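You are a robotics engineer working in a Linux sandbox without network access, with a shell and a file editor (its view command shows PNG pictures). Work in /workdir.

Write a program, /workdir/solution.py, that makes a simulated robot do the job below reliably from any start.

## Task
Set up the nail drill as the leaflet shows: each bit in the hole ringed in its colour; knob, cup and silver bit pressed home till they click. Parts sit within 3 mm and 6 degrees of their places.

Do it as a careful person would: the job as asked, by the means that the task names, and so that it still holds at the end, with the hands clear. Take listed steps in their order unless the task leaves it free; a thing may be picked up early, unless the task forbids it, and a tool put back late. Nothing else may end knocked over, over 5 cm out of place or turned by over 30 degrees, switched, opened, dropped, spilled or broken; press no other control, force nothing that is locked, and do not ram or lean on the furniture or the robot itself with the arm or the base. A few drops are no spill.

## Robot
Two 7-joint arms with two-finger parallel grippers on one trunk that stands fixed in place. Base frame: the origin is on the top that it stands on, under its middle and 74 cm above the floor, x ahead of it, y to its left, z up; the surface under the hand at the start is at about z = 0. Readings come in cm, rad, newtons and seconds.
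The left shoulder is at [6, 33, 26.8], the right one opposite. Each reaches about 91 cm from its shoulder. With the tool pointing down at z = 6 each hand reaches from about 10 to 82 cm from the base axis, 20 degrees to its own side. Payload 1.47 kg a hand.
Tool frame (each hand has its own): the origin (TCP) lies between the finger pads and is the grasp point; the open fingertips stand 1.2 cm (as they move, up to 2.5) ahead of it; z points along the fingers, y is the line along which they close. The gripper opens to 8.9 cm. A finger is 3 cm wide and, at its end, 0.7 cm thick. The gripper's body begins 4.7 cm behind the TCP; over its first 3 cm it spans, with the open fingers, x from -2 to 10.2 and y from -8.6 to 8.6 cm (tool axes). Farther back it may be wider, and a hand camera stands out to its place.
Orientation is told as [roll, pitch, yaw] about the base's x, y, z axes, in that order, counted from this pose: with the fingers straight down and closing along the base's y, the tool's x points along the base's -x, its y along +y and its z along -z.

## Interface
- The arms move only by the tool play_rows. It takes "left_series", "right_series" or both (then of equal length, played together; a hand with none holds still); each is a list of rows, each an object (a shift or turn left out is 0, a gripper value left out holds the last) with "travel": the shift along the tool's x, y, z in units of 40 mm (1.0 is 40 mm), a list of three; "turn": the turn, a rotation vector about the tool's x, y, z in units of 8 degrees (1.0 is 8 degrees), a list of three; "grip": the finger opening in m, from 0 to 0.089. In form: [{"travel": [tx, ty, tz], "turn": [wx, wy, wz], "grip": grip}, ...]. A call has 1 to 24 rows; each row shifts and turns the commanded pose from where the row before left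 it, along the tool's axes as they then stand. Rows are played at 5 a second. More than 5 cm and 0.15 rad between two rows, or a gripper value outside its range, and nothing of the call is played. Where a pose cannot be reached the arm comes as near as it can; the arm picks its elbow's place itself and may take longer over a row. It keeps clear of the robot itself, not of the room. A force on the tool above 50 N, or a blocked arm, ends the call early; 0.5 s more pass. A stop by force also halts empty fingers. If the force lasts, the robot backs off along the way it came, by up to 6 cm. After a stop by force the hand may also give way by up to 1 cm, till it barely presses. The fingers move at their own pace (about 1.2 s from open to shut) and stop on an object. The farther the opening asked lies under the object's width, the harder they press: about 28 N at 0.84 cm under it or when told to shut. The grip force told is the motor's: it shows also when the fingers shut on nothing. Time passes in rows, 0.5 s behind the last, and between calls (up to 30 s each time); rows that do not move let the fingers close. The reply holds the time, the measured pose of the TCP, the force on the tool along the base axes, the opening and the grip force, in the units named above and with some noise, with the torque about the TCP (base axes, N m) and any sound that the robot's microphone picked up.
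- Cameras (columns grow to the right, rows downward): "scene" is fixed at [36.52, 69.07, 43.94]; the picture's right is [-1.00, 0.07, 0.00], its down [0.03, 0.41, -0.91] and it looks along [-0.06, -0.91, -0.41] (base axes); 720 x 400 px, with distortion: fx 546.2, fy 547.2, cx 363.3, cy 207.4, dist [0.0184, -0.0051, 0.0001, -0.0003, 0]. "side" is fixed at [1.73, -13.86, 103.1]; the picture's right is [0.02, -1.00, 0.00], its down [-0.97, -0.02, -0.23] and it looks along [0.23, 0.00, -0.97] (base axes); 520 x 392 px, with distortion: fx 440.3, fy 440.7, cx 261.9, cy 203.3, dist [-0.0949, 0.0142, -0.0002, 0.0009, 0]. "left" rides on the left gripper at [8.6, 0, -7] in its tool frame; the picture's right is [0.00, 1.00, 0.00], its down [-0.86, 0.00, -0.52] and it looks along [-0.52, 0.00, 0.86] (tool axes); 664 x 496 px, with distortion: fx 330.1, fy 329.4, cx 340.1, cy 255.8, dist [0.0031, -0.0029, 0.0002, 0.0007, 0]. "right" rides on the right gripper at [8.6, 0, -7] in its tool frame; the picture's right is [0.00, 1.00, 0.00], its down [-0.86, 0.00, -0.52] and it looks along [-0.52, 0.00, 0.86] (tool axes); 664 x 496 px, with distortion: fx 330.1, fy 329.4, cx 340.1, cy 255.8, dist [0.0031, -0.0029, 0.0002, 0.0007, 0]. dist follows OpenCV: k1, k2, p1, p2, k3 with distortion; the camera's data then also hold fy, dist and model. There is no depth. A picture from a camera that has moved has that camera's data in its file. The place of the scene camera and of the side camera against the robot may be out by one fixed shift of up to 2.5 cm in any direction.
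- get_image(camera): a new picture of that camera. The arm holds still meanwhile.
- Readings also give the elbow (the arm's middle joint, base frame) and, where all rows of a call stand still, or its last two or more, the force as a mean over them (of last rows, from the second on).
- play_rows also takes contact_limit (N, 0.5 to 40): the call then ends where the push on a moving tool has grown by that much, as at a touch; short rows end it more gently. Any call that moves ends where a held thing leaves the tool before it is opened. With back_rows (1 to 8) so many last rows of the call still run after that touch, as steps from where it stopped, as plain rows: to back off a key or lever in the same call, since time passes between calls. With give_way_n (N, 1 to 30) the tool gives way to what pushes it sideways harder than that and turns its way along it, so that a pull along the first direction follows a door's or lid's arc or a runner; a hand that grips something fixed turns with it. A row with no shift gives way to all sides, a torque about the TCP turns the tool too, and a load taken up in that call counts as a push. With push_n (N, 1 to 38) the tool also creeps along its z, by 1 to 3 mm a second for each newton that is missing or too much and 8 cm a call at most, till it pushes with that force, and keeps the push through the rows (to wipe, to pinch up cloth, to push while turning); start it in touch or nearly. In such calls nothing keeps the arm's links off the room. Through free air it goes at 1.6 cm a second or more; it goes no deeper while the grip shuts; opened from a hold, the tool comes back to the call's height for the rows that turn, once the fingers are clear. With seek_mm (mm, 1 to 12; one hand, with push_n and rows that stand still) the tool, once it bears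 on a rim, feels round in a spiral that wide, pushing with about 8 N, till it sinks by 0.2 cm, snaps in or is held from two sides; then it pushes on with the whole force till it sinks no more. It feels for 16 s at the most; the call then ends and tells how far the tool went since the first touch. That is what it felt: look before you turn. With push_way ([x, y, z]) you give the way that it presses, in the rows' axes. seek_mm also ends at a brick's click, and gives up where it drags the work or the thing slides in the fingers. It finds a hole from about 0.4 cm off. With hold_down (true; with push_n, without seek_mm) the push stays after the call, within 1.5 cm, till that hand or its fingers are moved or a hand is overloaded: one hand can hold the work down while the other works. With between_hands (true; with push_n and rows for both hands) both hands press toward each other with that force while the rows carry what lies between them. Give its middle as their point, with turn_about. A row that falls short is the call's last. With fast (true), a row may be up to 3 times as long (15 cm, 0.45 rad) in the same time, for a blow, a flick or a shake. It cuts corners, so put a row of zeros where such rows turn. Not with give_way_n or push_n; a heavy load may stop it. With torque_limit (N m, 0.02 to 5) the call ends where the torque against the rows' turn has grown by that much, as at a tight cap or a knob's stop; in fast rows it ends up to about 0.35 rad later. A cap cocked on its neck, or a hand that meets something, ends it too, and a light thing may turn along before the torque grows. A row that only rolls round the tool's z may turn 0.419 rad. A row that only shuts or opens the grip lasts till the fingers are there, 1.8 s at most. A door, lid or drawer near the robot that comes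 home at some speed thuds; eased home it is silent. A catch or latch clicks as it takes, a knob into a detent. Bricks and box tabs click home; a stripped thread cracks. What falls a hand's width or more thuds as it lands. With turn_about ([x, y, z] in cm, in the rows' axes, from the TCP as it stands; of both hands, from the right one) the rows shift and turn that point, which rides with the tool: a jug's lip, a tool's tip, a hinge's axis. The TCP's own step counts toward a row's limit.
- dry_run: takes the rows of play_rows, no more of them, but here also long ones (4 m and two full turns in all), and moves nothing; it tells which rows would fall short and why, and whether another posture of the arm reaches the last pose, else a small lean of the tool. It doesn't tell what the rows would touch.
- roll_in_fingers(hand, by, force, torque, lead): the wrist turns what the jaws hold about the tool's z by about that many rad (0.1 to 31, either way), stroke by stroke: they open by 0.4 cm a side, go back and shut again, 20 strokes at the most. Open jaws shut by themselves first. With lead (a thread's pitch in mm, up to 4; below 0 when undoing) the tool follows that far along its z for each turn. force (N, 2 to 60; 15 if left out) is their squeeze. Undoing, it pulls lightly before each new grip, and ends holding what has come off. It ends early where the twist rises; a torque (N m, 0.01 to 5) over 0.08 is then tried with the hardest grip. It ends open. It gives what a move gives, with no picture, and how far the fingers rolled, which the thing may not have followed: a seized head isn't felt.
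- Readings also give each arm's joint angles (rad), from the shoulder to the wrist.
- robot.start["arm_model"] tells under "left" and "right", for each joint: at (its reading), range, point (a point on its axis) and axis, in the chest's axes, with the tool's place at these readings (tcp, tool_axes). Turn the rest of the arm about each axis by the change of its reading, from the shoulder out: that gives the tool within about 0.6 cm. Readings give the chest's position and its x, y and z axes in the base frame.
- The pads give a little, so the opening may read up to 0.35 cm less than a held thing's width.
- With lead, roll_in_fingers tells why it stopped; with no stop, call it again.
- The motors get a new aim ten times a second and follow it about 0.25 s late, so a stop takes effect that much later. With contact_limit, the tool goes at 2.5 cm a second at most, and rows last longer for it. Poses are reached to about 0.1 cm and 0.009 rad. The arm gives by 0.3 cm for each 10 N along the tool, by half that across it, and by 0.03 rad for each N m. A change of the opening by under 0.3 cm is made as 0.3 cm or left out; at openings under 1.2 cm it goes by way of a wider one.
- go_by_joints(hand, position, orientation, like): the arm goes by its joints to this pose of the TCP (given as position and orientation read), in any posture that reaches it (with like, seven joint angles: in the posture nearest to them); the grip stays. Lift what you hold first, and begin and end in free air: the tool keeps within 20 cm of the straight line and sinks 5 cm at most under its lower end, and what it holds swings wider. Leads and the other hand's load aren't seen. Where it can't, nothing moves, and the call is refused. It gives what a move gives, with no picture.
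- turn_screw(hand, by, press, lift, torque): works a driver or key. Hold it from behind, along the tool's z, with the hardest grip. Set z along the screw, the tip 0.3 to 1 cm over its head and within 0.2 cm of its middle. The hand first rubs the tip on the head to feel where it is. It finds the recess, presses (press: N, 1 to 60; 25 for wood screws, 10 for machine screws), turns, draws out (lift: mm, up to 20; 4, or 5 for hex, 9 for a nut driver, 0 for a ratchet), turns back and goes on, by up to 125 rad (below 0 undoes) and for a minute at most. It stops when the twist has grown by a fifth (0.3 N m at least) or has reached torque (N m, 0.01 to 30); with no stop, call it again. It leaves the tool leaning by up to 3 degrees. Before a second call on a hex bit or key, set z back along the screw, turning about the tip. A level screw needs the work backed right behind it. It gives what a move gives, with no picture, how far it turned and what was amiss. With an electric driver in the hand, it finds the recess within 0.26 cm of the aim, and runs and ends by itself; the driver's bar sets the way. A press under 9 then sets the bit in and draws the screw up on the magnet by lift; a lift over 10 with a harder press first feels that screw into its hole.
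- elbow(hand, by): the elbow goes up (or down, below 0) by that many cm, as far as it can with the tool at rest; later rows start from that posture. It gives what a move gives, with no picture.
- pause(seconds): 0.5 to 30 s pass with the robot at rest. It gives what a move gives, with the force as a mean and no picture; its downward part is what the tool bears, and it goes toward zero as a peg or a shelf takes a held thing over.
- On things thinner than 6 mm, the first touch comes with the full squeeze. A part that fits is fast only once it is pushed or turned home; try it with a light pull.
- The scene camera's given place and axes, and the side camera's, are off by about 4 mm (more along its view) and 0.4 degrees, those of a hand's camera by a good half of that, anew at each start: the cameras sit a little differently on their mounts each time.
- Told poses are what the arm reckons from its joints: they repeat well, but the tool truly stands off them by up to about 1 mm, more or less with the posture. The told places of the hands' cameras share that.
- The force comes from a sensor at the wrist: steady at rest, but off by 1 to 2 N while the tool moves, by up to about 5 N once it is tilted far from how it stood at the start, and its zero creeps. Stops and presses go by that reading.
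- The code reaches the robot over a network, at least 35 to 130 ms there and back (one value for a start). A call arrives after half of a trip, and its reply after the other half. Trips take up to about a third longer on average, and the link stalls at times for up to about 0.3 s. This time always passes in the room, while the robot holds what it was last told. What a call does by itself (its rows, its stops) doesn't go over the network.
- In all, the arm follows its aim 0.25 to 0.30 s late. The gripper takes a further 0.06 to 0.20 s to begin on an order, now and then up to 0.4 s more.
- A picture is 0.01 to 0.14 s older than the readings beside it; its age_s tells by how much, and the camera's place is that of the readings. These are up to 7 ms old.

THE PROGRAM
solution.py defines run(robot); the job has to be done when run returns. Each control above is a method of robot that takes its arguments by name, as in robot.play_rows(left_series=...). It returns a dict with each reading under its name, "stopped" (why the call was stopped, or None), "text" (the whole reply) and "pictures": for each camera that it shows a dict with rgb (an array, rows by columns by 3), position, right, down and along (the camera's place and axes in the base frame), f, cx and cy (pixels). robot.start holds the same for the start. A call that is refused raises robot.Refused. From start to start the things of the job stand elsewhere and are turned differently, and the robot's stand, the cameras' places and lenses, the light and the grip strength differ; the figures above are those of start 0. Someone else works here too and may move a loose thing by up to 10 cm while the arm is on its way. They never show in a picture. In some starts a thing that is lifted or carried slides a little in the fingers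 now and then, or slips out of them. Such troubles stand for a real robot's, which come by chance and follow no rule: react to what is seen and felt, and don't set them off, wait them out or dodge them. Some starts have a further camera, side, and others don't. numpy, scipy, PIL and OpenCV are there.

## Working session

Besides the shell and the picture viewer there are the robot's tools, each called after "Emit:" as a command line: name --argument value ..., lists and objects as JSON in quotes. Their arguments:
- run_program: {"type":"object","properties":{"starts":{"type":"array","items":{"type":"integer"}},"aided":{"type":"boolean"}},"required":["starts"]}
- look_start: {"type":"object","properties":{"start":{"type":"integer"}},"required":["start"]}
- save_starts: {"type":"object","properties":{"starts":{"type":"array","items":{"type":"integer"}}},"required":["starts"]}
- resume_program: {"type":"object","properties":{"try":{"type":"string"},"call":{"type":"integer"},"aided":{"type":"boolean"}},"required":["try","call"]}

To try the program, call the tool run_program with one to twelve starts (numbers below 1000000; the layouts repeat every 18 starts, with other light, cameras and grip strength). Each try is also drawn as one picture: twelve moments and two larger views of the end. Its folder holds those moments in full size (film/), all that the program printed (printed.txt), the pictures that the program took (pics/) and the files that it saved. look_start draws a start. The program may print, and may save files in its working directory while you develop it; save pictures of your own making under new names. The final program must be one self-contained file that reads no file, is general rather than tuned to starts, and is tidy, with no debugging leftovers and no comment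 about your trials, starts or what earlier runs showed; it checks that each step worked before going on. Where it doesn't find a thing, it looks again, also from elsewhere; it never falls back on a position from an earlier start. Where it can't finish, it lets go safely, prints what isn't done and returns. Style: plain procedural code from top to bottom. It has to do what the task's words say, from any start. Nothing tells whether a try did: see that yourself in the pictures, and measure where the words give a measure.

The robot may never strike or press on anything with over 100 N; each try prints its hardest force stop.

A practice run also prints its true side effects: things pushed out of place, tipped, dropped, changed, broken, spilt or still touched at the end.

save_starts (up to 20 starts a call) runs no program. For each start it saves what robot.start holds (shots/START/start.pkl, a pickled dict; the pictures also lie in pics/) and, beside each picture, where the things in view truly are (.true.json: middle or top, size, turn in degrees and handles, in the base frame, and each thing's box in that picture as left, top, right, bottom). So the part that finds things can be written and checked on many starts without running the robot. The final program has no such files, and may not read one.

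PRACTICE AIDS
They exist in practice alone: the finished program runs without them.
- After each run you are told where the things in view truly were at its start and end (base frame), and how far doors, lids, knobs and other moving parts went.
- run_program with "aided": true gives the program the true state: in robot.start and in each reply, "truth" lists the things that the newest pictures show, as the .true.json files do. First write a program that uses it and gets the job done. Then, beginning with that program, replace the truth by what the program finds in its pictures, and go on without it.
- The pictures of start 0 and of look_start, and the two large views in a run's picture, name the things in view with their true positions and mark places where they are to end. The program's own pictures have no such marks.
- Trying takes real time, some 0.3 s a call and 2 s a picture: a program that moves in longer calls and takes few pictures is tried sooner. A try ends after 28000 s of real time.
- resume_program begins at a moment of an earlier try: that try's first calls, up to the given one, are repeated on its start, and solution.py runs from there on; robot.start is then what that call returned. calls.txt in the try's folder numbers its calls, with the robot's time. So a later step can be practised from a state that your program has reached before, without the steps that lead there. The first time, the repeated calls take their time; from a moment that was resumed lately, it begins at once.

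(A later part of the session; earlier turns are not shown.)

```bash
cd /workdir && cat dev/p2_models.py dev/p5_fit.py
```

```text
# ---------------------------------------------------------------- the things

# A thing is made of pieces. A piece is a profile of (radius, height, colour of the band that ends there),
# swept round a rectangular core; it stands as it does in the finished set-up, with its foot at the origin.

def piece(profile, core=(0, 0), at=(0, 0, 0), turn=(0, 0, 0), solid=True, outer=True):
    return dict(profile=profile, core=np.array(core, float), place=frame(at, turn), solid=solid, outer=solid and outer)


def box(length, width, height, rounding, colour, top=None, **where):
    core = (length / 2 - rounding, width / 2 - rounding)
    profile = [(-min(core), 0, ""), (rounding, 0, colour), (rounding, height, colour), (-min(core), height, top or colour)]
    return piece(profile, core, **where)


def mark(at, bands, core=(0, 0)):
    """Flat bands on a top: the radius at which each begins and its colour."""
    ends = [radius for radius, _ in bands[1:]] + [-min(core)]
    profile = [(bands[0][0] + 0.1, 0, ""), (bands[0][0], 0, "")]
    return piece(profile + [(end, 0, colour) for end, (_, colour) in zip(ends, bands)], core, at, solid=False)


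def turned(colour, *outline):
    """A solid of revolution from radii and heights."""
    return piece([(0, outline[0][1], "")] + [(r, z, colour) for r, z in outline] + [(0, outline[-1][1], colour)])


def bit(colour, *head):
    return [turned("steel", (0.09, 0), (0.15, 0.08), (0.15, head[0][1])), turned(colour, *head)]


def sleeve(colour):
    return [piece([(0, 0, ""), (0.53, 0, "hollow")]
                  + [(r, z, colour) for r, z in ((0.65, 0), (0.65, 1.58), (0.57, 1.77), (0.38, 1.88), (0, 1.9))])]


BASE_TOP, BLOCK_TOP = 5.0, 2.0
RECESS, SHAFT, WELL, BRUSH_HOLE = (-3.8, 2.0), (8.55, -3.9), (8.55, 2.4), (-10.0, -4.0)
HOLES = [(x, y) for y in (1.5, -1.5) for x in (-5.8, -2.9, 0.0)]
PEGS = [(x, y) for y in (1.5, -1.5) for x in (2.9, 5.8)]
RACK_SLOTS, RACK_TOP, RACK_DEPTH = [-11.2 + 3.2 * i for i in range(8)], 2.0, 1.4
LEAN = np.radians(32)

SHAPES = {
    "finger": [box(2.92, 3.6, 0.2, 0.27, "dark", at=(0, -1.9, 0)), box(3.15, 3.8, 0.49, 0.33, "dark", at=(0, -1.9, 0.2)),
               box(1.55, 4.5, 0.69, 0.55, "dark", at=(0, -3.04, 0.69))],
    "base": [box(25, 13, BASE_TOP, 0.65, "shade", "white"),
             mark((-0.8, -3.9, BASE_TOP), [(0.01, "dark")], (5.48, 1.48)),
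             mark((*RECESS, BASE_TOP), [(0.1, "shade")], (7.48, 2.48)),
             mark((*WELL, BASE_TOP), [(1.85, "shade")]), mark((*BRUSH_HOLE, BASE_TOP), [(0.65, "dark")]),
             piece([(0.3, 0, ""), (0.3, 1.0, ""), (0, 1.0, "")], at=(*SHAFT, BASE_TOP))],
    "leaflet": [box(42, 31, 0.4, 0.05, "print", at=(0, 8.3, 13.1), turn=X * (np.pi / 2 - LEAN)),
                box(42, 10, 7, 0.05, "", at=(0, 9.5, 0)), box(42, 5, 16, 0.05, "", at=(0, 13.5, 0)),
                box(42, 19, 1, 0.05, "", at=(0, 10, 0))],
    "rack": [box(26, 4.4, RACK_TOP, 0.3, "plank", "wood")]
            + [mark((x, 0, RACK_TOP), [(0.31, "funnel")]) for x in RACK_SLOTS[1:-1]],
    "rest": [box(8, 4, 0.6, 0.1, "grey")]
            + [box(1.1, 3.2, 1.35, 0.05, "", at=(x, 0, 0)) for x in (-3.2, 3.2)],
    "block": [box(15, 5, BLOCK_TOP, 0.3, "slate")]
             + [mark((x, y, BLOCK_TOP), [(0.755, "ring"), (0.333, "hole")]) for x, y in HOLES]
             + [piece([(0.51, 0, ""), (0.51, 1.08, "slate"), (0.36, 1.4, "slate"), (0, 1.4, "grey")],
                      at=(x, y, BLOCK_TOP), outer=False) for x, y in PEGS],
    "hood": [box(15.7, 5.7, 5.5, 0.1, "clear")],
    "green bit": bit("green", (0.4, 2.63), (0.5, 2.8), (0.5, 3.7), (0.42, 4.15), (0.27, 4.5), (0.08, 4.7)),
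    "yellow bit": bit("yellow", (0.45, 2.6), (0.5, 2.72), (0.5, 4.28), (0.43, 4.4)),
    "pink bit": bit("pink", (0.41, 2.63), (0.45, 2.8), (0.45, 3.35), (0.22, 4.22), (0.1, 4.3)),
    "white bit": bit("shade", (0.28, 2.63), (0.36, 2.85), (0.4, 3.42), (0.31, 3.9), (0.07, 4.4)),
    "blue bit": bit("blue", *[(0.55 * np.sin(a), 3.15 - 0.55 * np.cos(a)) for a in np.linspace(0.28, 3.0, 10)]),
    "red bit": bit("red", (0.55, 2.6), (0.6, 2.72), (0.6, 3.6), (0.55, 3.7)),
    "silver bit": bit("steel", (0.3, 2.63), (0.35, 2.75), (0.35, 4.0), (0.28, 4.1)),
    "brush": [turned("magenta", (0.53, 0), (0.6, 0.17), (0.6, 4.58), (0.5, 4.72)), turned("brass", (0.48, 4.72), (0.57, 6.2))],
    "purple sleeve": sleeve("purple"),
    "orange sleeve": sleeve("orange"),
    "knob": [piece([(0, 0, ""), (1.38, 0, "knurl"), (1.38, 1.3, "knurl"), (1.35, 1.5, "rose"), (1.2, 1.65, "rose"),
                    (0, 1.7, "rose")])],
    "cup": [piece([(0, 0, ""), (1.72, 0, "dark"), (1.8, 0.08, "rim"), (1.8, 0.36, "rim"), (1.8, 4.27, "dark"),
                   (1.65, 4.4, "dark"), (1.25, 4.4, "dark"), (0, 4.4, "hole")])],
    "handpiece": [turned("rose", (1.1, 0), (1.2, 0.12), (1.2, 7.8)),
                  piece([(1.2, 7.8, ""), (1.13, 9.0, "dark"), (0.92, 10.35, "dark"), (0.9, 10.4, "")]),
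                  piece([(0.86, 10.4, ""), (0.72, 11.88, "steel"), (0.66, 12, "steel"), (0.29, 12, "steel"),
                         (0.175, 11.88, "funnel"), (0, 11.88, "hole")])],
}

SHAPES["base with cup"] = SHAPES["base"] + [{**SHAPES["cup"][0], "place": frame((*WELL, BASE_TOP - 0.8))}]

# The colour by which each thing is looked for.
KEYS = {"base": "white", "base with cup": "white", "leaflet": "print", "rack": "wood", "rest": "grey", "block": "slate",
        "hood": "clear", "white bit": "shade", "silver bit": "steel", "brush": "magenta", "knob": "rose", "cup": "dark",
        "handpiece": "rose"}
KEYS.update({name: name.split()[0] for name in SHAPES if name not in KEYS})
# The ways in which each thing can rest: its tilt in degrees, and its height over the top; first as it is laid out.
RESTS = {name: [(0, 0)] for name in SHAPES}
RESTS.update({name: [(84, 0)] for name in SHAPES if name.endswith("bit")})
RESTS.update({name: [(0, 0), (90, 0), (180, 0)] for name in ("knob", "purple sleeve", "orange sleeve")})
RESTS.update({"red bit": [(90, 0), (81, 0)], "blue bit": [(82.5, 0)], "brush": [(90, 0)], "cup": [(90, 0), (0, 0), (180, 0)],
              "handpiece": [(90, 0.6), (90, 0)], "hood": [(0, 0), (90, 0)]})
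# The quarter turns about its length that leave the hood's outline much the same.
HOOD_ROLLS = np.array([frame(2.75 * Z, X * k * np.pi / 2) @ frame(-2.75 * Z) for k in range(4)])
BENEATH = {"handpiece": ("rest",)}
TOPS = {"base": BASE_TOP, "block": BLOCK_TOP, "hood": 5.5, "rack": RACK_TOP}
# How far a thing on a level top may be off its first estimate: three shifts and three turns.
ON_TOP = (1, 1, 0.02, 0, 0, 0.3)
IN_HOLE = (0.2, 0.2, 0.03, 0.06, 0.06, 0)
RACKED = ["green bit", "yellow bit", "pink bit", "brush", "red bit", "blue bit", "white bit", "silver bit"]


def outline(core, radius, step):
    """Points round a rounded rectangle: their share of the core and their outward direction."""
    share, outward = [], []
    corners = np.array([(1, 1), (-1, 1), (-1, -1), (1, -1), (1, 1)])
    arc = 8 if radius > 0.45 else 4 if radius > 0.12 else 1
    for k in range(4):
        angles = np.pi / 2 * (k + np.arange(arc + 1) / arc)
        straight = int(np.ceil(2 * core[k % 2] / step))
        share += [corners[k]] * arc + list(np.linspace(corners[k], corners[k + 1], straight, endpoint=False))
        outward += [(np.cos(a), np.sin(a)) for a in list(angles[:-1]) + [angles[-1]] * straight]
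    return np.array(share, float), np.array(outward)


def mesh(part):
    """The faces of a piece and those of its edges that can show in a picture."""
    core, profile = part["core"], part["profile"]
    radius = max(r for r, _, _ in profile)
    step = np.clip((core.max() + radius) / 7, 0.22, 2.0)
    rings, colours = [profile[0][:2]], []
    for (r0, z0, _), (r1, z1, colour) in zip(profile, profile[1:]):
        count = int(np.hypot(r1 - r0, z1 - z0) / step + 0.999)
        rings += list(np.linspace((r0, z0), (r1, z1), count + 1)[1:])
        colours += [colour] * count
    r, z = np.array(rings).T[..., None, None]
    share, outward = outline(core, radius, step)
    flat = share * np.maximum(core + np.minimum(r, 0), 0) + outward * np.maximum(r, 0)
    corner = apply(part["place"], np.concatenate([flat, z + 0 * flat[..., :1]], -1))
    after = np.roll(corner, -1, 1)
    centre = (corner[1:] + corner[:-1] + after[1:] + after[:-1]) / 4
    area = np.linalg.norm(np.cross(after[1:] - corner[:-1], corner[1:] - after[:-1]), axis=-1) / 2
    side = unit(outward + np.roll(outward, -1, 0)) * np.diff(z, axis=0)
    normal = unit(np.concatenate([side, -np.diff(r, axis=0) + 0 * side[..., :1]], -1)) @ part["place"][:3, :3].T
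    colour = np.broadcast_to(np.array(colours)[:, None], area.shape)
    face = np.arange(area.size).reshape(area.shape)
    start = np.vstack([corner[1:-1].reshape(-1, 3), after[:-1].reshape(-1, 3)])
    end = np.vstack([after[1:-1].reshape(-1, 3), after[1:].reshape(-1, 3)])
    one, two = np.r_[face[:-1].ravel(), face.ravel()], np.r_[face[1:].ravel(), np.roll(face, -1, 1).ravel()]
    centre, normal, colour = centre.reshape(-1, 3), normal.reshape(-1, 3), colour.ravel()
    bend = np.sum(normal[one] * normal[two], 1)
    drawn = (colour[one] != "") | (colour[two] != "")
    sharp = (colour[one] != colour[two]) | (bend < 0.6)
    keep = drawn & (sharp | (bend < 0.9999)) & (np.linalg.norm(end - start, axis=1) > 0.01)
    return dict(centre=centre, normal=normal, colour=colour, area=area.ravel(), edge=(start + end)[keep] / 2,
                along=(end - start)[keep], one=normal[one[keep]], two=normal[two[keep]], sharp=sharp[keep],
                outer=np.full(keep.sum(), part["outer"]))


def kind(name):
    return name.rstrip(" 12")


def model(name):
    """The pieces of a thing joined, with the boxes that hold them and a few points on its skin."""
    models = W.setdefault("models", {})
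    if kind(name) not in models:
        parts = SHAPES[kind(name)]
        meshes = [mesh(part) for part in parts]
        joined = {key: np.concatenate([one[key] for one in meshes]) for key in meshes[0]}
        joined["bulk"], owners = [], []
        for part in parts:
            radii, heights = np.array([band[:2] for band in part["profile"]]).T
            owners.append(len(joined["bulk"]) if part["solid"] else 0)
            if part["solid"]:
                size = (*(2 * (part["core"] + radii.max())), np.ptp(heights))
                joined["bulk"].append((part["place"] @ frame(Z * heights.min()), size, radii.max()))
        joined["slabs"] = [slab(*bulk) for bulk in joined["bulk"]]
        joined["edge owner"] = np.repeat(owners, [len(one["edge"]) for one in meshes])
        joined["face owner"] = np.repeat(owners, [len(one["centre"]) for one in meshes])
        joined["skin"] = joined["edge"][np.linspace(0, len(joined["edge"]) - 1, 80).astype(int)]
        joined["middle"] = (joined["centre"].min(0) + joined["centre"].max(0)) / 2
        joined["reach"] = np.linalg.norm(joined["edge"] - joined["middle"], axis=1).max()
        models[kind(name)] = joined
    return models[kind(name)]


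# ---------------------------------------------------------------- measuring by edges

SIDES = np.array([X, Y, Z, (X + Y) / 2 ** 0.5, (X - Y) / 2 ** 0.5])


def blocked(points, eye, slabs, grow=0.0):
    """Which slabs stand between each point and the eye."""
    slabs = np.array(slabs, np.float32).reshape(-1, 16)
    planes = (SIDES @ slabs[:, :12].reshape(-1, 3, 4)).astype(np.float32)
    corner = (slabs[:, 12] + slabs[:, 13] - 2 * slabs[:, 15]) / 2 ** 0.5 + slabs[:, 15]
    half = np.c_[slabs[:, 12:15], corner, corner] + np.float32(grow)
    points = np.asarray(points, np.float32)
    enter, leave = np.zeros((len(points), len(slabs)), np.float32), np.ones((len(points), len(slabs)), np.float32)
    for i in range(len(SIDES)):
        here = points @ planes[:, i, :3].T + planes[:, i, 3]
        rate = 1 / (eye.astype(np.float32) @ planes[:, i, :3].T + planes[:, i, 3] - here + np.float32(1e-6))
        middle, span = -here * rate, half[:, i] * np.abs(rate)
        enter, leave = np.maximum(enter, middle - span), np.minimum(leave, middle + span)
    return enter < leave


def slabs_of(name, pose):
    return [slab(pose @ place, size, rounding) for place, size, rounding in model(name)["bulk"]]


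def sample(image, pixels):
    """An image's values at pixels; zero outside it."""
    flat = pixels.reshape(-1, 2).astype(np.float32)
    grid = np.concatenate([flat, np.zeros((-len(flat) % 256 + 256, 2), np.float32)]).reshape(-1, 256, 2)
    values = cv2.remap(image, grid, None, cv2.INTER_LINEAR)
    return values.reshape(grid.size // 2, -1)[:len(flat)].reshape(pixels.shape[:-1] + image.shape[2:])


def self_hidden(name, points, owners, eye):
    """Which points on the pieces of a thing its other pieces hide; all in the thing's own frame."""
    own = blocked(points, eye, model(name)["slabs"], -0.02)
    own[np.arange(len(points)), owners] = False
    return own.any(1)


def hidden(view, points, others):
    eye = view["camera"][:3, 3]
    return blocked(points + 0.1 * unit(eye - points), eye, list(others) + view["other hand"], 0.03).any(1)


def contours(view, name, pose, others=()):
    """Points on the edges of a thing that a view shows, and their steps along the edge."""
    shape = model(name)
    eye = apply(inv(pose), view["camera"][:3, 3])
    one, two = (np.sum((eye - shape["edge"]) * shape[side], 1) > 0 for side in ("one", "two"))
    shown = np.flatnonzero((one != two) | (one & shape["sharp"]))
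    shown = shown[~self_hidden(name, shape["edge"][shown], shape["edge owner"][shown], eye)]
    points = apply(pose, shape["edge"][shown])
    shown = shown[~hidden(view, points, others) & (sample(view["free"], project(view, points)) > 0.99)]
    return shape["edge"][shown], shape["along"][shown]


def edge_offsets(view, points, steps, span):
    """How far off its point the nearest clear edge runs, across the expected one; in pixels."""
    pixels = project(view, points)
    along = project(view, points + steps / 2) - project(view, points - steps / 2)
    length = np.linalg.norm(along, axis=1) + 1e-9
    along /= length[:, None]
    across = along[:, ::-1] * (1, -1)
    offsets = np.arange(-span - 1.5, span + 1.6, 0.5)
    line = pixels[:, None] + offsets[:, None] * across[:, None]
    values = sum(sample(view["smooth"], line + k * np.clip(length / 3, 0.7, 3)[:, None, None] * along[:, None])
                 for k in (-1, 0, 1)) / 3
    slope = np.linalg.norm(values[:, 2:] - values[:, :-2], axis=2)
    offsets = offsets[1:-1]
    peak = (slope[:, 1:-1] >= slope[:, 2:]) & (slope[:, 1:-1] > slope[:, :-2])
    liking = peak * np.minimum(slope[:, 1:-1], 9) ** 0.7 * np.exp(-0.5 * (offsets[1:-1] / (0.8 * span)) ** 2)
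    best, row = liking.argmax(1) + 1, np.arange(len(points))
    before, top, after = slope[row, best - 1], slope[row, best], slope[row, best + 1]
    offset = offsets[best] + 0.25 * np.clip((before - after) / np.minimum(before - 2 * top + after, -1e-6), -1, 1)
    clear = np.clip((top - 1.0) / 4, 0, 1) * peak.any(1)
    return pixels, across, offset, clear, np.minimum(length, 8)


def align(sights, slack, axes, others=(), spans=(5, 3, 2, 2)):
    """The one motion that lays the edges of things on those in the pictures.

    Each sight is a view, a name and a pose; slack tells how far they may shift along and turn about the axes.
    Also gives the share of the edges that the pictures bear out, and their length in pixels.
    """
    slack, change, motion = np.array(slack, float), np.zeros(6), np.eye(4)
    nudges = [axes @ frame(*np.split(1e-3 * one, 2)) @ inv(axes) for one in np.eye(6)]
    for span in spans:
        rows, misses, weights, borne, total = [np.zeros((0, 6))], [], [], 0, 0
        for view, name, pose in sights:
            pose = motion @ pose
            local, steps = contours(view, name, pose, others)
            if len(local):
                points = apply(pose, local)
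                pixels, across, offset, clear, length = edge_offsets(view, points, steps @ pose[:3, :3].T, span)
                rows.append(np.column_stack([np.sum((project(view, apply(nudge, points)) - pixels) * across, 1) * 1e3
                                             for nudge in nudges]) * slack)
                misses += list(offset)
                weights += list(clear * length / 2)
                borne += np.sum(length * clear * (np.abs(offset) < 1.3))
                total += length.sum()
        rows, misses, step = np.vstack(rows), np.array(misses), np.zeros(6)
        for scale in (span / 2, span / 3, span / 4):
            weight = np.array(weights) / (1 + ((misses - rows @ step) / scale) ** 2)
            step = np.linalg.solve(rows.T @ (rows * weight[:, None]) + np.eye(6), rows.T @ (weight * misses) - change)
        change += step
        motion = axes @ frame(*np.split(change * slack, 2)) @ inv(axes)
    return motion, borne / max(total, 1), total


def fit(views, name, pose, slack, axes=None, **options):
    """A thing's pose bettered by its edges; the slack counts about its middle and along the base's axes."""
    axes = frame(apply(pose, model(name)["middle"])) if axes is None else axes
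    motion, borne, total = align([(view, name, pose) for view in views], slack, axes, **options)
    return motion @ pose, borne, total
```

```bash
cd /workdir && cat dev/p3_plan.py
```

```text
# ---------------------------------------------------------------- what is in the way

def slab(pose, size, rounding=0.0):
    """A box with rounded upright edges that stands on the pose's origin."""
    half = np.array(size, float) / 2
    return np.r_[inv(pose @ frame(half * Z))[:3].ravel(), half, rounding]


def post(foot, head, radius):
    axis = np.subtract(head, foot)
    return slab(axis_frame(foot, axis), (2 * radius, 2 * radius, np.linalg.norm(axis)), radius)


TRUNK = [post((-0.7, 0, 0), (-0.7, 0, 5.2), 5.4), post((-0.7, 0, 5), (-0.7, 0, 7), 4.2),
         slab(frame((-2.2, 0, 6.8)), (19.6, 5.6, 3.8), 0.5), post((-0.5, 0, 9), (-17, 0, 70), 2.2),
         post((-6.2, 0, 30), (-17, 0, 70), 5),
         slab(frame((-15, 0, 64)), (20, 26, 22), 3)]
TRUNK += [part for y in (-33, 33) for part in (post((6, y, 0), (6, y, 17), 4.8), post((6, y, 0), (6, y, 1.4), 6.5),
                                               slab(frame((-1, y, 0)), (6, 6, 8)))]
# The zones round the arms' columns that the robot keeps its hands out of.
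KEEP_OUT = [zone for y in (-33, 33) for zone in (slab(frame((4.65, y, 3.15)), (20, 14, 6.8), 7),
                                                 post((6.7, y, 3.15), (6.7, y, 17), 6))]


def gaps(points, slabs):
    """The distance from each point to the nearest slab."""
    slabs = np.array(slabs, np.float32)
    flat = points.reshape(-1, 3).astype(np.float32)
    x, y, z = (np.abs(flat @ slabs[:, 4 * i:4 * i + 3].T + slabs[:, 4 * i + 3]) - slabs[:, 12 + i] for i in range(3))
    x, y = x + slabs[:, 15], y + slabs[:, 15]
    side = np.sqrt(np.maximum(x, 0) ** 2 + np.maximum(y, 0) ** 2) + np.minimum(np.maximum(x, y), 0) - slabs[:, 15]
    gap = np.sqrt(np.maximum(side, 0) ** 2 + np.maximum(z, 0) ** 2) + np.minimum(np.maximum(side, z), 0)
    return gap.min(1).reshape(points.shape[:-1])


def obstacles(skip=()):
    """The trunk, the wall and the things that are known, as slabs."""
    slabs = TRUNK + KEEP_OUT + W["walls"]
    for name, pose in list(W["at"].items()) + [(name, W["tool"][hand] @ grip) for hand, (name, grip) in W["held"].items()]:
        if name not in skip:
            slabs += slabs_of(name, pose)
    return slabs


def hand_slabs(tool, width):
    """A hand with its fingers and its camera, as slabs."""
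    slabs = [slab(tool @ frame((0, 0, -21)), (7, 12, 16.4), 3), slab(tool @ frame((-4.4, 0, -14)), (3.8, 6, 7), 1),
             slab(tool @ frame((9, 0, -10.8)), (5, 4, 5.8), 1), slab(tool @ frame((5, 0, -11.7)), (5, 2.2, 3.2), 1)]
    for finger in finger_poses(width):
        joints = apply(tool @ finger, [(0, -4.2, 0.9), (0, -6, 2.8), (0, -7.6, 5 - 0.08 * width - 0.013 * width ** 2)])
        slabs += slabs_of("finger", tool @ finger) + [post(joints[0], joints[1], 1.4), post(joints[1], joints[2], 1.5)]
    return slabs


def occluders(skip=()):
    """What can hide a thing from a camera."""
    return TRUNK + [one for name, pose in W["at"].items() if name not in skip for one in slabs_of(name, pose)]


def other_hand(hand):
    return HANDS[1 - HANDS.index(hand)]


FINGER_SWEEP = 2.6


def robot_balls(hand, q):
    """Centres and radii of the balls that cover an arm with its open hand."""
    links = link_poses(hand, q)
    balls = np.vstack([BODY_BALLS, [(0, y, z, FINGER_SWEEP) for y in (-5.5, 5.5) for z in (-4.5, -0.5)]])
    centres = np.concatenate([arm_balls(hand, links), apply(links[:, 6] @ W["arm"][hand]["tool"], balls[:, :3])], 1)
    return centres, np.r_[ARM_BALLS[:, 4], balls[:, 3]]


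def ball_gaps(centres, radii, others, other_radii):
    apart = np.sum(centres ** 2, -1)[..., None] + np.sum(others ** 2, -1)[..., None, :]
    apart -= 2 * centres @ np.swapaxes(others, -1, -2)
    return (np.sqrt(np.maximum(apart, 0)) - radii[:, None] - other_radii).min((-1, -2))


def arm_room(hand, q, slabs, other=None):
    """The least gap of the arm's links to things, to the other arm and to its own hand."""
    centres, radii = robot_balls(hand, q)
    link = np.r_[ARM_BALLS[:, 0], np.full(len(radii) - len(ARM_BALLS), 7)]
    moving, near, far = (link > 2) & (link < 7), link < 4, (link > 5) & (radii != FINGER_SWEEP)
    room = (np.minimum(gaps(centres[:, moving], slabs), centres[:, moving, 2]) - radii[moving]).min(1)
    room = np.minimum(room, 1.5 * ball_gaps(centres[:, far], radii[far], centres[:, near], radii[near]) - 2.3)
    others, other_radii = robot_balls(other_hand(hand), W["q"][other_hand(hand)] if other is None else other)
    return np.minimum(room, ball_gaps(centres, radii, others.reshape(-1, 3), np.tile(other_radii, len(others))) - 2)


def hand_gaps(tools, width, slabs):
    """The least gaps of the gripper's body and of the fingers at many tool poses."""
    balls = hand_balls(width)
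    slabs = np.array(slabs)
    near = [gaps(tools[:, :3, 3], [one]).min() < 24 for one in slabs]
    centres = apply(tools, balls[:, :3])
    gap = np.minimum(gaps(centres, slabs[near]) if any(near) else 9, centres[..., 2] + 0.15) - balls[:, 3]
    return gap[:, :len(BODY_BALLS)].min(1), gap[:, len(BODY_BALLS):].min(1)


def free_room(hand, q, slabs):
    """The least gap of the arm, the hand and its load."""
    tools = tool_poses(hand, q)
    room = np.minimum(arm_room(hand, q, slabs) - 1, np.minimum(*hand_gaps(tools, W["width"][hand], slabs)))
    if W["held"].get(hand):
        name, grip = W["held"][hand]
        points = apply(tools @ grip, model(name)["skin"])
        room = np.minimum(room, np.minimum(gaps(points, slabs), points[..., 2]).min(1) - 0.5)
    return room


# ---------------------------------------------------------------- planning

def hand_costs(paths, width, slabs):
    """How cramped the hand is along each path of tool poses; infinite where it does not fit."""
    high, low = paths[:, 0], paths[:, 1]
    rise = high[:, :3, 3] - low[:, :3, 3]
    tools = np.stack([high, low] + [shifted(low, step) for step in (rise / 2, 1.5 * unit(rise), 0.6 * Z)], 1)
    body, fingers = (gap.reshape(len(paths), -1) for gap in hand_gaps(tools.reshape(-1, 4, 4), width, slabs))
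    start, body, fingers = np.minimum(body[:, 0], fingers[:, 0]), body.min(1), fingers.min(1)
    cost = 3 * np.sum(np.clip([1 - body / 2.5, 1 - fingers / 0.5], 0, 9) ** 2, 0) + np.clip(3 - start, 0, 3) / 2
    return np.where((body > 0.4) & (fingers > 0.05) & (start > 1.2), cost, np.inf)


def postures(hand, paths, slabs, other=None):
    """For each path of tool poses, the cost of the best posture that follows it, and that posture at its start."""
    low, high = W["arm"][hand]["range"]
    guesses = first_guesses(hand, paths[:, -1])
    guesses = np.concatenate([guesses, np.tile(W["q"][hand], (len(paths), 1, 1))], 1)
    count = guesses.shape[1]
    q, index = guesses.reshape(-1, 7), np.arange(len(paths) * count)
    cost, refused = np.zeros(len(q)), np.reshape(W["refused"][hand], (-1, 7))
    for step in range(paths.shape[1]):
        before = q
        q, arrived = solve(hand, paths[index // count, -1 - step], q, 7 if step else 16)
        arrived &= (np.abs(q - before).max(1) < 0.9) | (step == 0)
        q, index, cost = q[arrived], index[arrived], cost[arrived]
        if not len(q):
            break
        room = arm_room(hand, q, slabs, other)
        strain = np.sum(np.clip(1 - np.minimum(q - low, high - q) / 0.4, 0, 1) ** 2, 1) * 3
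        strain += np.clip(1 - room / 5, 0, 1) ** 2 * 4 + 0.25 * np.abs(q[:, 2]) + 0.15 * np.abs(q[:, 4])
        strain += np.clip(0.95 - q[:, 3], 0, 1) * 3 + np.clip(0.35 - np.abs(q[:, 5]), 0, 1) * 4
        strain += 8 * (np.linalg.norm((q[:, None] - refused)[..., :6], axis=2) < 0.4).any(1)
        fits = (room > 1.0) & (q[:, 3] > 0.5)
        q, index, cost = q[fits], index[fits], np.maximum(cost, strain)[fits]
        if not len(q):
            break
    costs, found = np.full(len(paths) * count, np.inf), np.zeros((len(paths) * count, 7))
    costs[index], found[index] = cost + (0.2 if hand in W["held"] else 0.06) * np.linalg.norm(q - W["q"][hand], axis=1), q
    best = costs.reshape(-1, count).argmin(1) + count * np.arange(len(paths))
    return costs[best], found[best]


def sweep(a, b):
    return np.linspace(a, b, 2 + int(np.abs(b - a).sum() / 0.07))


def route_aims(hand, ends, slabs, lane):
    """Postures for a search to head for: the ends, lifts from them, earlier ones, and ever wider random ones."""
    dice, count, tools = W["dice"], 300, tool_poses(hand, ends)
    lifts = np.array([[3 * Z, 7 * Z, -7 * tool[:3, 2], 16 * Z] for tool in tools]).transpose(1, 0, 2).reshape(-1, 3)
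    yield from ends
    yield from solve(hand, shifted(np.tile(tools, (4, 1, 1)), lifts), np.tile(ends, (4, 1)), 8)[0]
    if not np.isfinite(lane):
        yield from np.repeat([W["park"].get(hand, ends[0])] + W["been"][hand][:-7:-1], 2, 0)
    for reach in (0.5, 0.7, 0.9, 1.2) if not np.isfinite(lane) else (0.1, 0.3, 0.6):
        share = np.clip(dice.uniform(-0.4, 1.4, (count, 1)), 0, 1)
        aims = ends[0] + share * (ends[1] - ends[0])
        aims += dice.normal(-0.2 * np.eye(7)[1], reach, (count, 7)) * (dice.random((count, 7)) < 0.6)
        aims = np.clip(aims, *(W["arm"][hand]["range"] + [[0.15], [-0.15]]))
        if np.isfinite(lane):
            poses = tool_poses(hand, aims)
            poses[:, :3, 3] = (1 - share) * tools[0, :3, 3] + share * tools[1, :3, 3] + dice.normal(0, lane / 2 + 2, (count, 3))
            poses[:, 2, 3] = tools[:, 2, 3].max() + lane * dice.uniform(-0.5, 0.7, count)
            aims = solve(hand, poses, aims, 8)[0]
        yield from np.repeat(aims[(free_room(hand, aims, slabs) > 3) & (aims[:, 3] > 0.6)][:50], 2, 0)


def off_lane(places, ends):
    """How far places lie above the higher end of a straight way, or well to its side."""
    way = ends[1, :2] - ends[0, :2]
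    along = np.clip((places[:, :2] - ends[0, :2]) @ way / (way @ way + 1e-6), 0, 1)
    aside = np.linalg.norm(places[:, :2] - ends[0, :2] - along[:, None] * way, axis=1)
    return np.maximum(places[:, 2] - ends[:, 2].max(), (aside - 6) / 2)


def route(hand, goal):
    """Postures that lead to the goal through free air, or None; a load is carried as low and straight as can be."""
    for margin, lane in ((2.2, 3.5), (1.8, 9), (1.5, 18)) * (hand in W["held"]) + ((2.5, np.inf), (1.5, np.inf)):
        way = find_way(hand, goal, margin, lane)
        if way is not None:
            return way
    return None


def find_way(hand, goal, margin, lane):
    """Grows a tree of free moves from either end until they meet."""
    ends, slabs = np.array([W["q"][hand], goal]), obstacles(W["held"].get(hand, ())[:1])
    end_room, end_places = free_room(hand, ends, slabs) - 0.3, tool_poses(hand, ends)[:, :3, 3]
    if end_room[1] < -0.8:
        return None
    refused = np.reshape(W["refused"][hand], (-1, 7))
    berth = np.minimum(0.6, 0.9 * np.linalg.norm(ends[:, None] - refused, axis=2).min(0))

    def advance(a, b):
        steps = sweep(a, b)
        for first in range(0, len(steps), 30):
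            q = steps[first:first + 30]
            need = np.minimum(margin, (end_room + 4 * np.linalg.norm(q[:, None] - ends, axis=2)).min(1))
            shunned = (np.linalg.norm(q[:, None] - refused, axis=2) < berth).any(1)
            shunned |= off_lane(tool_poses(hand, q)[:, :3, 3], end_places) > lane
            tight = np.flatnonzero((free_room(hand, q, slabs) < need) | shunned)
            if len(tight):
                return steps[int(0.7 * max(0, first + tight[0] - 1))], False
        return b, True

    def grow(tree, aim):
        way = min(tree, key=lambda way: np.linalg.norm((way[-1] - aim) * (1, 1, 0.8, 1, 0.5, 0.6, 0.3)))
        q, arrived = advance(way[-1], aim)
        if arrived or np.abs(q - way[-1]).max() > 0.04:
            tree.append(way + [q])
        return arrived

    trees = [[ends[0]]], [[goal]]
    for count, aim in enumerate(route_aims(hand, ends, slabs, lane)):
        one, other = trees[count % 2], trees[1 - count % 2]
        grow(one, aim)
        if grow(other, one[-1][-1]):
            way, short = trees[0][-1] + trees[1][-1][-2::-1], [0]
            while short[-1] < len(way) - 1:
                skips = (i for i in range(len(way) - 1, short[-1] + 1, -1) if advance(way[short[-1]], way[i])[1])
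                short.append(next(skips, short[-1] + 1))
            return [way[i] for i in short[1:]]
    return None


# ---------------------------------------------------------------- moving

class Trouble(Exception):
    """A step did not work; its text says why."""


def note(reply):
    """Takes over the readings of a reply."""
    for hand in HANDS:
        turn = Rotation.from_euler("xyz", reply[hand + "_orientation"]).as_matrix() @ TOOL_DOWN
        W["tool"][hand] = frame(reply[hand + "_position"], turn)
        W["q"][hand] = np.array(reply[hand + "_joint angles"])
        W["width"][hand] = float(np.clip(reply[hand + "_width"], 0, OPEN))
    heard = reply.get("text", "").partition("heard:")[2].partition("\n")[0]
    W["clicks"] += "snap" in heard or "click" in heard
    return reply


def rows_between(a, b, step):
    count = int(np.ceil(max(np.linalg.norm(b[:3, 3] - a[:3, 3]) / step,
                            np.linalg.norm(turn_between(a, b)) / min(0.13, step / 12), 1)))
    rows = []
    for i in range(count):
        change = inv(between(a, b, i / count)) @ between(a, b, (i + 1) / count)
        rows.append({"travel": (change[:3, 3] / 4).tolist(),
                     "turn": (turn_between(np.eye(4), change) / np.radians(8)).tolist()})
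    return rows


def play(hand, rows, **options):
    """Plays rows until they end or something stops them."""
    for first in range(0, len(rows), 24):
        reply = note(W["robot"].play_rows(**{hand + "_series": rows[first:first + 24]}, **options))
        if reply["stopped"]:
            break
    return reply


def move(hand, *legs, **options):
    """Straight moves; each leg is a tool pose and the length of its rows. To fall short counts as a stop."""
    rows, pose = [], W["tool"][hand]
    for goal, step in legs:
        rows += rows_between(pose, goal, step)
        pose = goal
    reply = play(hand, rows, **options)
    tool = W["tool"][hand]
    missed = np.linalg.norm(tool[:3, 3] - pose[:3, 3]) > 0.25 or np.linalg.norm(turn_between(tool, pose)) > 0.03
    if missed and "out of reach" in reply["text"] and not reply["stopped"]:
        W["refused"][hand].append(W["q"][hand])
        reply = {**play(hand, rows_between(pose, tool, 1.5)), "stopped": "out of reach"}
    return reply


def set_width(hand, width):
    return play(hand, [{"grip": float(np.clip(width, 0, OPEN)) / 100}])


def swing(hand, goal, halvings=3):
    """One move by joints, halved where the tool would stray from its straight line or the arm refuses it."""
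    q = sweep(W["q"][hand], goal)
    tools = tool_poses(hand, q)
    places = tools[:, :3, 3]
    stray = np.linalg.norm(places - np.linspace(places[0], places[-1], len(q)), axis=1).max()
    if not halvings or stray < 15 and places[:, 2].min() > min(places[0, 2], places[-1, 2]) - 3:
        angles = Rotation.from_matrix(tools[-1, :3, :3] @ TOOL_DOWN).as_euler("xyz")
        try:
            reply = note(W["robot"].go_by_joints(hand=hand, position=places[-1].tolist(), orientation=angles.tolist(),
                                                 like=goal.tolist()))
            if reply["stopped"]:
                raise Trouble(f"the {hand} arm was stopped on its way: {reply['stopped']}")
            if np.abs(W["q"][hand] - goal).max() < 0.7:
                return True
            halvings = 0
        except W["robot"].Refused:
            pass
        if not halvings:
            W["refused"][hand].append(goal)
            return False
    middle = q[np.argmax(np.minimum(np.abs(q[:, 5]), 0.4) - 3 * np.linspace(-0.5, 0.5, len(q)) ** 2)]
    return swing(hand, middle, halvings - 1) and swing(hand, goal, halvings - 1)


def travel(hand, goal):
    """Brings an arm through free air to a posture."""
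    there = np.abs(tool_poses(hand, goal)[0] - W["tool"][hand])
    if np.abs(goal - W["q"][hand]).max() < 0.15 and there[:3, 3].max() < 0.25 and there[:3, :3].max() < 0.02:
        return
    for _ in range(4):
        way = route(hand, goal)
        if way is None:
            break
        W["been"][hand] += [W["q"][hand]] + way[:-1]
        if all(swing(hand, q) for q in way):
            return
        if np.abs(W["q"][hand] - goal).max() < 0.3:
            break
    raise Trouble(f"the {hand} arm has no free way")
```

```bash
cd /workdir && cat dev/p8_work.py
```

```text
# ---------------------------------------------------------------- choosing a grip

# Where each part is held: the height on it, how far the fingertips reach past that, and its width there.
GRIPS = {"block": (1.7, 0.55, 5.0), "hood": (4.4, 1.2, 5.7), "knob": (1.05, 0.55, 2.76), "cup": (3.3, 1.0, 3.6),
         "handpiece": (6.3, 0.8, 2.4), "brush": (4.1, 0.8, 1.2), "purple sleeve": (1.45, 0.5, 1.3),
         "orange sleeve": (1.45, 0.5, 1.3), "green bit": (3.3, 0.6, 1.0), "yellow bit": (3.6, 0.75, 1.0),
         "pink bit": (3.05, 0.6, 0.9), "white bit": (3.25, 0.65, 0.8), "silver bit": (3.45, 0.7, 0.7),
         "red bit": (3.2, 0.6, 1.2), "blue bit": (3.15, 0.65, 1.1)}
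PAD, GAPE, LET_GO = 3.1, 1.6, 0.7


def seat(holder, spot, mouth, depth, hole=True, click=False):
    """Where a part belongs: in a hole of its holder or over a peg, whose mouth is at the given height."""
    return dict(holder=holder, foot=frame((*spot, mouth - depth)), depth=depth, hole=hole, click=click)


def home(place):
    return W["at"][place["holder"]] @ place["foot"]


def spins(name, count=16):
    """The turns about its own axis that leave a part the same."""
    count = {"block": 1, "hood": 2}.get(name, count)
    return np.array([frame(turn=Z * 2 * np.pi * i / count) for i in range(count)])


def spun_like(name, pose, like):
    """The same placing of a part, turned about its axis to be as near as can be to another."""
    turn = inv(pose) @ like
    angle = np.arctan2(turn[1, 0] - turn[0, 1], turn[0, 0] + turn[1, 1])
    step = {"base": 2 * np.pi, "block": 2 * np.pi, "hood": np.pi, "rack": np.pi}.get(name, 1e-6)
    return pose @ frame(turn=Z * step * np.round(angle / step))


def is_lying(pose):
    return bool(abs(pose[2, 2]) < 0.7)


def lowest_point(name, pose):
    return apply(pose, model(name)["edge"])[:, 2].min()


def corner_holds(hood):
    """Holds aslant at an upper corner of the overturned hood, by which it is stood on end and from there on its rim."""
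    roll = HOOD_ROLLS[np.argmax(np.round((hood @ HOOD_ROLLS)[:, 2, 2]))]
    holds = np.array([roll @ end @ frame((6.9, 0, 4.6), Y * (np.pi + tilt)) @ frame(turn=Z * flip)
                      for tilt, flip in np.radians([(33, 180), (35, 0), (45, 0)]) for end in spins("hood")])
    return holds, 2.0 * ((hood @ holds)[:, 2, 0] < 0), hood[None], GRIPS["hood"][2]


def manners(name, pose):
    """The manners of holding that are tried on a part that is hemmed in."""
    return ("usual", "askew", "by its ends") if is_lying(pose) and model(name)["reach"] < 4 else ("usual", "askew")


def end_holds(name, pose):
    """Holds straight from above with a finger at either end of a lying part, down to the pads' edge."""
    top = model(name)["edge"][:, 2].max()
    middle = middle_of(name, pose)
    above = middle[2] - lowest_point(name, pose)
    shifts = [(along, 0, min(above - 0.08, 1.0) - fingertip(top)) for along in (0, -0.7, 0.7, -1.2, 1.2)]
    tools = [frame(middle, rot(Z * (np.arctan2(pose[1, 2], pose[0, 2]) + side)) @ TOOL_DOWN) for side in (-np.pi / 2, np.pi / 2)]
    holds = np.array([inv(pose) @ tool @ frame(shift) for tool in tools for shift in shifts])
    return holds, 3 + np.abs(np.tile(shifts, (2, 1))[:, 0]), pose[None], top


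def ways_to_hold(name, pose, manner):
    """Tool poses in a part's own frame, what each costs, the poses of the part that they apply to, and its width in them.

    The manner askew takes a part off its middle, or slantwise, so that it turns as the fingers shut.
    """
    if name == "hood" and pose[2, 2] < 0.7:
        return corner_holds(pose)
    if manner == "by its ends":
        return end_holds(name, pose)
    (height, deep, width), makeshift = GRIPS[kind(name)], manner == "askew"
    holds, costs = [], []

    def add(height, tilt, along, deep, flip, cost):
        for twist in (-0.7, -0.35, 0.35, 0.7) if makeshift and is_lying(pose) and width < 2 else (0,):
            slant = frame(Z * height, X * twist) @ frame(turn=Y * (np.pi - tilt))
            holds.append(slant @ frame((-along, 0, deep - fingertip(width)), Z * flip))
            costs.append(cost + 8 * abs(twist))

    if pose[2, 2] > 0.7:
        for tilt in np.radians([-22, 22, -35, 35] if makeshift else [0, -15, 15, -30, 30, -45]):
            for flip in (0, np.pi) if name == "block" else (0,):
                add(height + 0.7 * abs(tilt) * makeshift, tilt, -np.sign(tilt) * makeshift, deep, flip, 4 * abs(tilt))
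        for along in (-6, -4.1, 4.1, 6) if makeshift and width > 4 else ():
            for flip in (0, np.pi):
                add(height, 0, along, deep, flip, abs(along) / 2)
    if pose[2, 2] < -0.7:
        for tilt, along in ((122, 0), (211, -0.4)):
            add(0.3 * height, np.radians(tilt), along, 0.5 * deep, 0, 1)
    if holds:
        return np.array(holds), np.array(costs), pose @ spins(name), width
    pose = axis_frame(pose[:3, 3], pose[:3, 2])
    above = apply(pose, Z * height)[2] - lowest_point(name, pose) - (0.3 if width > 2 else 0.05)
    deep = min(deep, 0.65 * above)
    for lean in np.radians([-45, -30, -18, -8, 8, 16, 24, 32, 40, 48, 56]):
        sine = abs(np.sin(lean))
        inset = (above + 0.33 * (sine + np.cos(lean) - 1) - deep * np.cos(lean)) / sine
        along, tilt = np.sign(lean) * (min(inset, 2.2) - PAD / 2), np.arccos(pose[2, 2]) - lean
        for flip in (0, np.pi) if inset > 0.4 else ():
            add(height, tilt, along, deep, flip, 0.5 * (flip == 0))
            if lean < -0.2 and not name.endswith("bit"):
                add(height / 3, tilt, along, deep, flip, 2)
            if inset > 1.1 and width < 2:
                add(height, tilt, np.sign(lean) * (0.6 - PAD / 2), deep, flip, 1.5)
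    return np.array(holds), np.array(costs), pose[None], width


def best_paths(hand, paths, width, slabs, extra, work=np.zeros(3)):
    """The cost, the path and the first posture of the best path in each row; those that have failed cost more."""
    cost = hand_costs(paths.reshape(-1, *paths.shape[2:]), width, slabs).reshape(paths.shape[:2]) + extra
    for tool in W["failed"][hand]:
        off = np.linalg.norm((paths[:, :, 1] - tool)[..., :3, :] * (1, 1, 1, 0.15), axis=(2, 3))
        cost += 3 * np.exp(-(off / 0.6) ** 2)
    q, fits = np.zeros((*cost.shape, 7)), np.isfinite(cost)
    if fits.any():
        strain, q[fits] = postures(hand, paths[fits], slabs, idle_posture(other_hand(hand), work))
        cost[fits] += strain
    rows, best = np.arange(len(cost)), cost.argmin(1)
    return cost[rows, best], paths[rows, best], q[rows, best]


def pick_paths(poses, holds, length=4.5):
    """For each hold and each pose of a part: the tool above it, and at it.

    The hand comes aslant from a lying part's foot, and to a part on the table by one of the columns.
    """
    tools, upright = poses[None] @ holds[:, None], poses[0, 2, 2] > 0.7
    by_column = gaps(poses[0, :3, 3] * (1, 1, 0) + 4 * Z, KEEP_OUT) < 5 and not (upright and poses[0, 2, 3] > 0.2)
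    aslant = (holds[:, 2, 2] > 0.4)[:, None, None] & is_lying(poses[0]) | by_column
    return np.stack([shifted(tools, length * np.where(aslant, -tools[..., :3, 2], poses[0, :3, 2] if upright else Z)), tools], 2)


def short_by(name, holds, place):
    """How far short of its seat a part has to be let go, for the fingers to stay clear."""
    corners = [(x, 0, fingertip(GRIPS[kind(name)][2]) - 0.33) for x in (0.33 - PAD / 2, PAD / 2 - 0.33)]
    lowest = apply(holds, corners)[..., 2].min(1) - 0.33
    return np.maximum(0, place["depth"] * place["hole"] + 0.25 - lowest)


def plan_placing(hand, name, holds, place):
    """For each hold, the best way down to the seat: cost, tool poses and first posture."""
    short = short_by(name, holds, place)
    heights = np.c_[0 * short + place["depth"] + (5.5 if name == "hood" else 4.5), short]
    paths = shifted(np.repeat((home(place) @ spins(name)[None] @ holds[:, None])[:, :, None], 2, 2),
                    heights[:, None, :, None] * home(place)[:3, 2])
    makeshift = (np.abs(holds[:, 0, 3]) > 4) | (np.abs(holds[:, 2, 1]) > 0.8)
    extra = np.where((short > place["depth"] - 0.45) | makeshift, np.inf, 2 * short)
    watcher = unit((W["arm"][other_hand(hand)]["point"][0] - home(place)[:3, 3])[:2])
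    askew = 1 - np.abs(paths[:, :, 0, :2, 1] @ watcher)
    eyes, mouth = (paths[:, :, 1] @ W["mount"][hand])[..., :3, 3], apply(home(place), Z * (place["depth"] + 0.4))
    blind = blocked(eyes.reshape(-1, 3), mouth, occluders((name,))).any(1).reshape(askew.shape)
    return best_paths(hand, paths, GRIPS[kind(name)][2] + LET_GO, obstacles((name,)), extra[:, None] + askew + blind)


def plan_fetch(name, pose, place, manner="usual"):
    """The hand, the hold and the opening with which a part can both be taken and be brought to its seat."""
    holds, costs, poses, width = ways_to_hold(name, pose, manner)
    length = 4.5 if manner == "usual" else 7.5
    ways, slabs, plans = pick_paths(poses, holds, length), obstacles((name,)), []
    tools = ways[:, :, 1].reshape(-1, 4, 4)
    for opening in (width + GAPE, width + GAPE / 2):
        free = hand_gaps(tools, width, slabs)[1] > 0.03
        if manner == "askew":
            free &= hand_gaps(tools, opening, slabs_of(name, pose))[1] > 0.03
        extra = np.where(free.reshape(ways.shape[:2]), costs[:, None], np.inf) + 1.5 * (opening < width + GAPE)
        for hand in HANDS:
            cost, paths, q = best_paths(hand, ways, opening, slabs, extra, pose[:3, 3])
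            fits = np.isfinite(cost)
            if place and fits.any():
                cost[fits] += plan_placing(hand, name, holds[fits], place)[0]
            best = cost.argmin()
            plans.append(dict(cost=cost[best], hand=hand, hold=holds[best], path=paths[best], q=q[best],
                              opening=opening, span=width, length=length))
        if min(plan["cost"] for plan in plans) < 5 or gaps(middle_of(name, pose), slabs) > 6:
            break
    return min(plans, key=lambda plan: plan["cost"])


def plan_roll(name):
    """The hand, the way down onto a lying part's top and the stroke by which it is rolled to where there is more room."""
    pose, slabs, (height, _, width) = W["at"][name], obstacles((name,)), GRIPS[kind(name)]
    skin, paths, strokes, gains = apply(pose, model(name)["skin"]), [], [], []
    beside = [one for one in slabs if gaps(middle_of(name, pose) + 0.5 * Z, [one]) < 12]
    for way in np.outer((1, -1), unit(np.cross(pose[:3, 2], Z))):
        for lead in (1.0, 0.5, 0, -0.4):
            for turn in (0, np.pi):
                top = apply(pose, Z * height) + Z * (width / 2 + 0.3 + fingertip(0))
                tool = frame(top - lead * way, rot(Z * (np.arctan2(way[1], way[0]) + turn)) @ TOOL_DOWN)
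                stroke = 2 * (1.15 + lead) * way
                room = [gaps(skin + shift + 0.5 * Z, beside or slabs).clip(0, 4).mean() for shift in (0 * way, stroke / 2)]
                free = np.isfinite(hand_costs(shifted(np.array([[shifted(tool, 7 * Z), tool]]), stroke), 0, slabs)[0])
                paths.append([[shifted(tool, 7 * Z), tool]])
                strokes.append(stroke)
                gains.append([room[1] - room[0] if free and room[1] > room[0] else -np.inf])
    plans = []
    for hand in HANDS:
        cost, ways, q = best_paths(hand, np.array(paths), 0, slabs, -10 * np.array(gains), pose[:3, 3])
        plans.append(dict(cost=cost.min(), hand=hand, path=ways[cost.argmin()], q=q[cost.argmin()], stroke=strokes[cost.argmin()]))
    return min(plans, key=lambda plan: plan["cost"])


def rest_for(name, hold):
    """How a part in that hold is best left on the table: so that the hand comes from above."""
    if name == "hood":
        on_rim, on_end = resting_poses(name)
        rests = [on_rim, *(on_end @ spins(name)), *(on_rim @ HOOD_ROLLS)]
    else:
        kinds = {is_lying(rest): rest for rest in resting_poses(name)[::-1] if lowest_point(name, rest) < 0.1 and rest[2, 2] > -0.7}
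        rests = sorted((rest @ roll for rest in kinds.values() for roll in spins(name, 72)), key=lambda rest: (rest @ hold)[2, 2])
    return next((rest for rest in rests if (rest @ hold)[2, 2] < -0.45), np.eye(4))


def plan_aside(hand, name, place):
    """The way down to a bare spot of the table where the held part can be left and then be taken for its seat."""
    hold, slabs, dice = inv(W["held"][hand][1]), obstacles((name,)), W["dice"]
    room = np.minimum(gaps(GROUND, slabs), 2 * ndimage.distance_transform_edt(W["table"])).astype(np.float32)
    liking = np.minimum(room, 14) - 0.3 * np.linalg.norm(GROUND - (35, 0, 0), axis=2) + dice.normal(0, 3, room.shape)
    spots = GROUND[room > 7][np.argsort(-liking[room > 7])[:12]] * (1, 1, 0)
    rest = rest_for(name, hold)
    place = None if name == "hood" and rest[2, 2] < 0.7 else place
    poses = np.reshape([frame(spot, Z * yaw) @ rest for spot in spots for yaw in np.arange(8) * np.pi / 4], (-1, 4, 4))
    poses = poses[sample(room, (apply(poses, model(name)["skin"]) - GROUND[0, 0])[..., :2] / 2).min(1) > 4]
    plans = []
    if len(poses):
        balls = hand_balls(W["span"] + LET_GO)
        tools = shifted(poses @ hold, Z * np.clip(np.max(balls[:, 3] - apply(rest @ hold, balls[:, :3])[:, 2]), 0.15, 0.6))
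        paths = np.stack([shifted(tools, 4.5 * Z), tools], 1)[:, None]
        cost, paths, q = best_paths(hand, paths, W["span"] + LET_GO, slabs, 0)
        for i in np.argsort(cost + dice.random(len(cost)))[:min(12, np.isfinite(cost).sum())]:
            plans.append(dict(cost=cost[i] + plan_fetch(name, poses[i], place)["cost"], path=paths[i], q=q[i]))
            if plans[-1]["cost"] < 4:
                break
    return min(plans, key=lambda plan: plan["cost"], default=dict(cost=np.inf))
```

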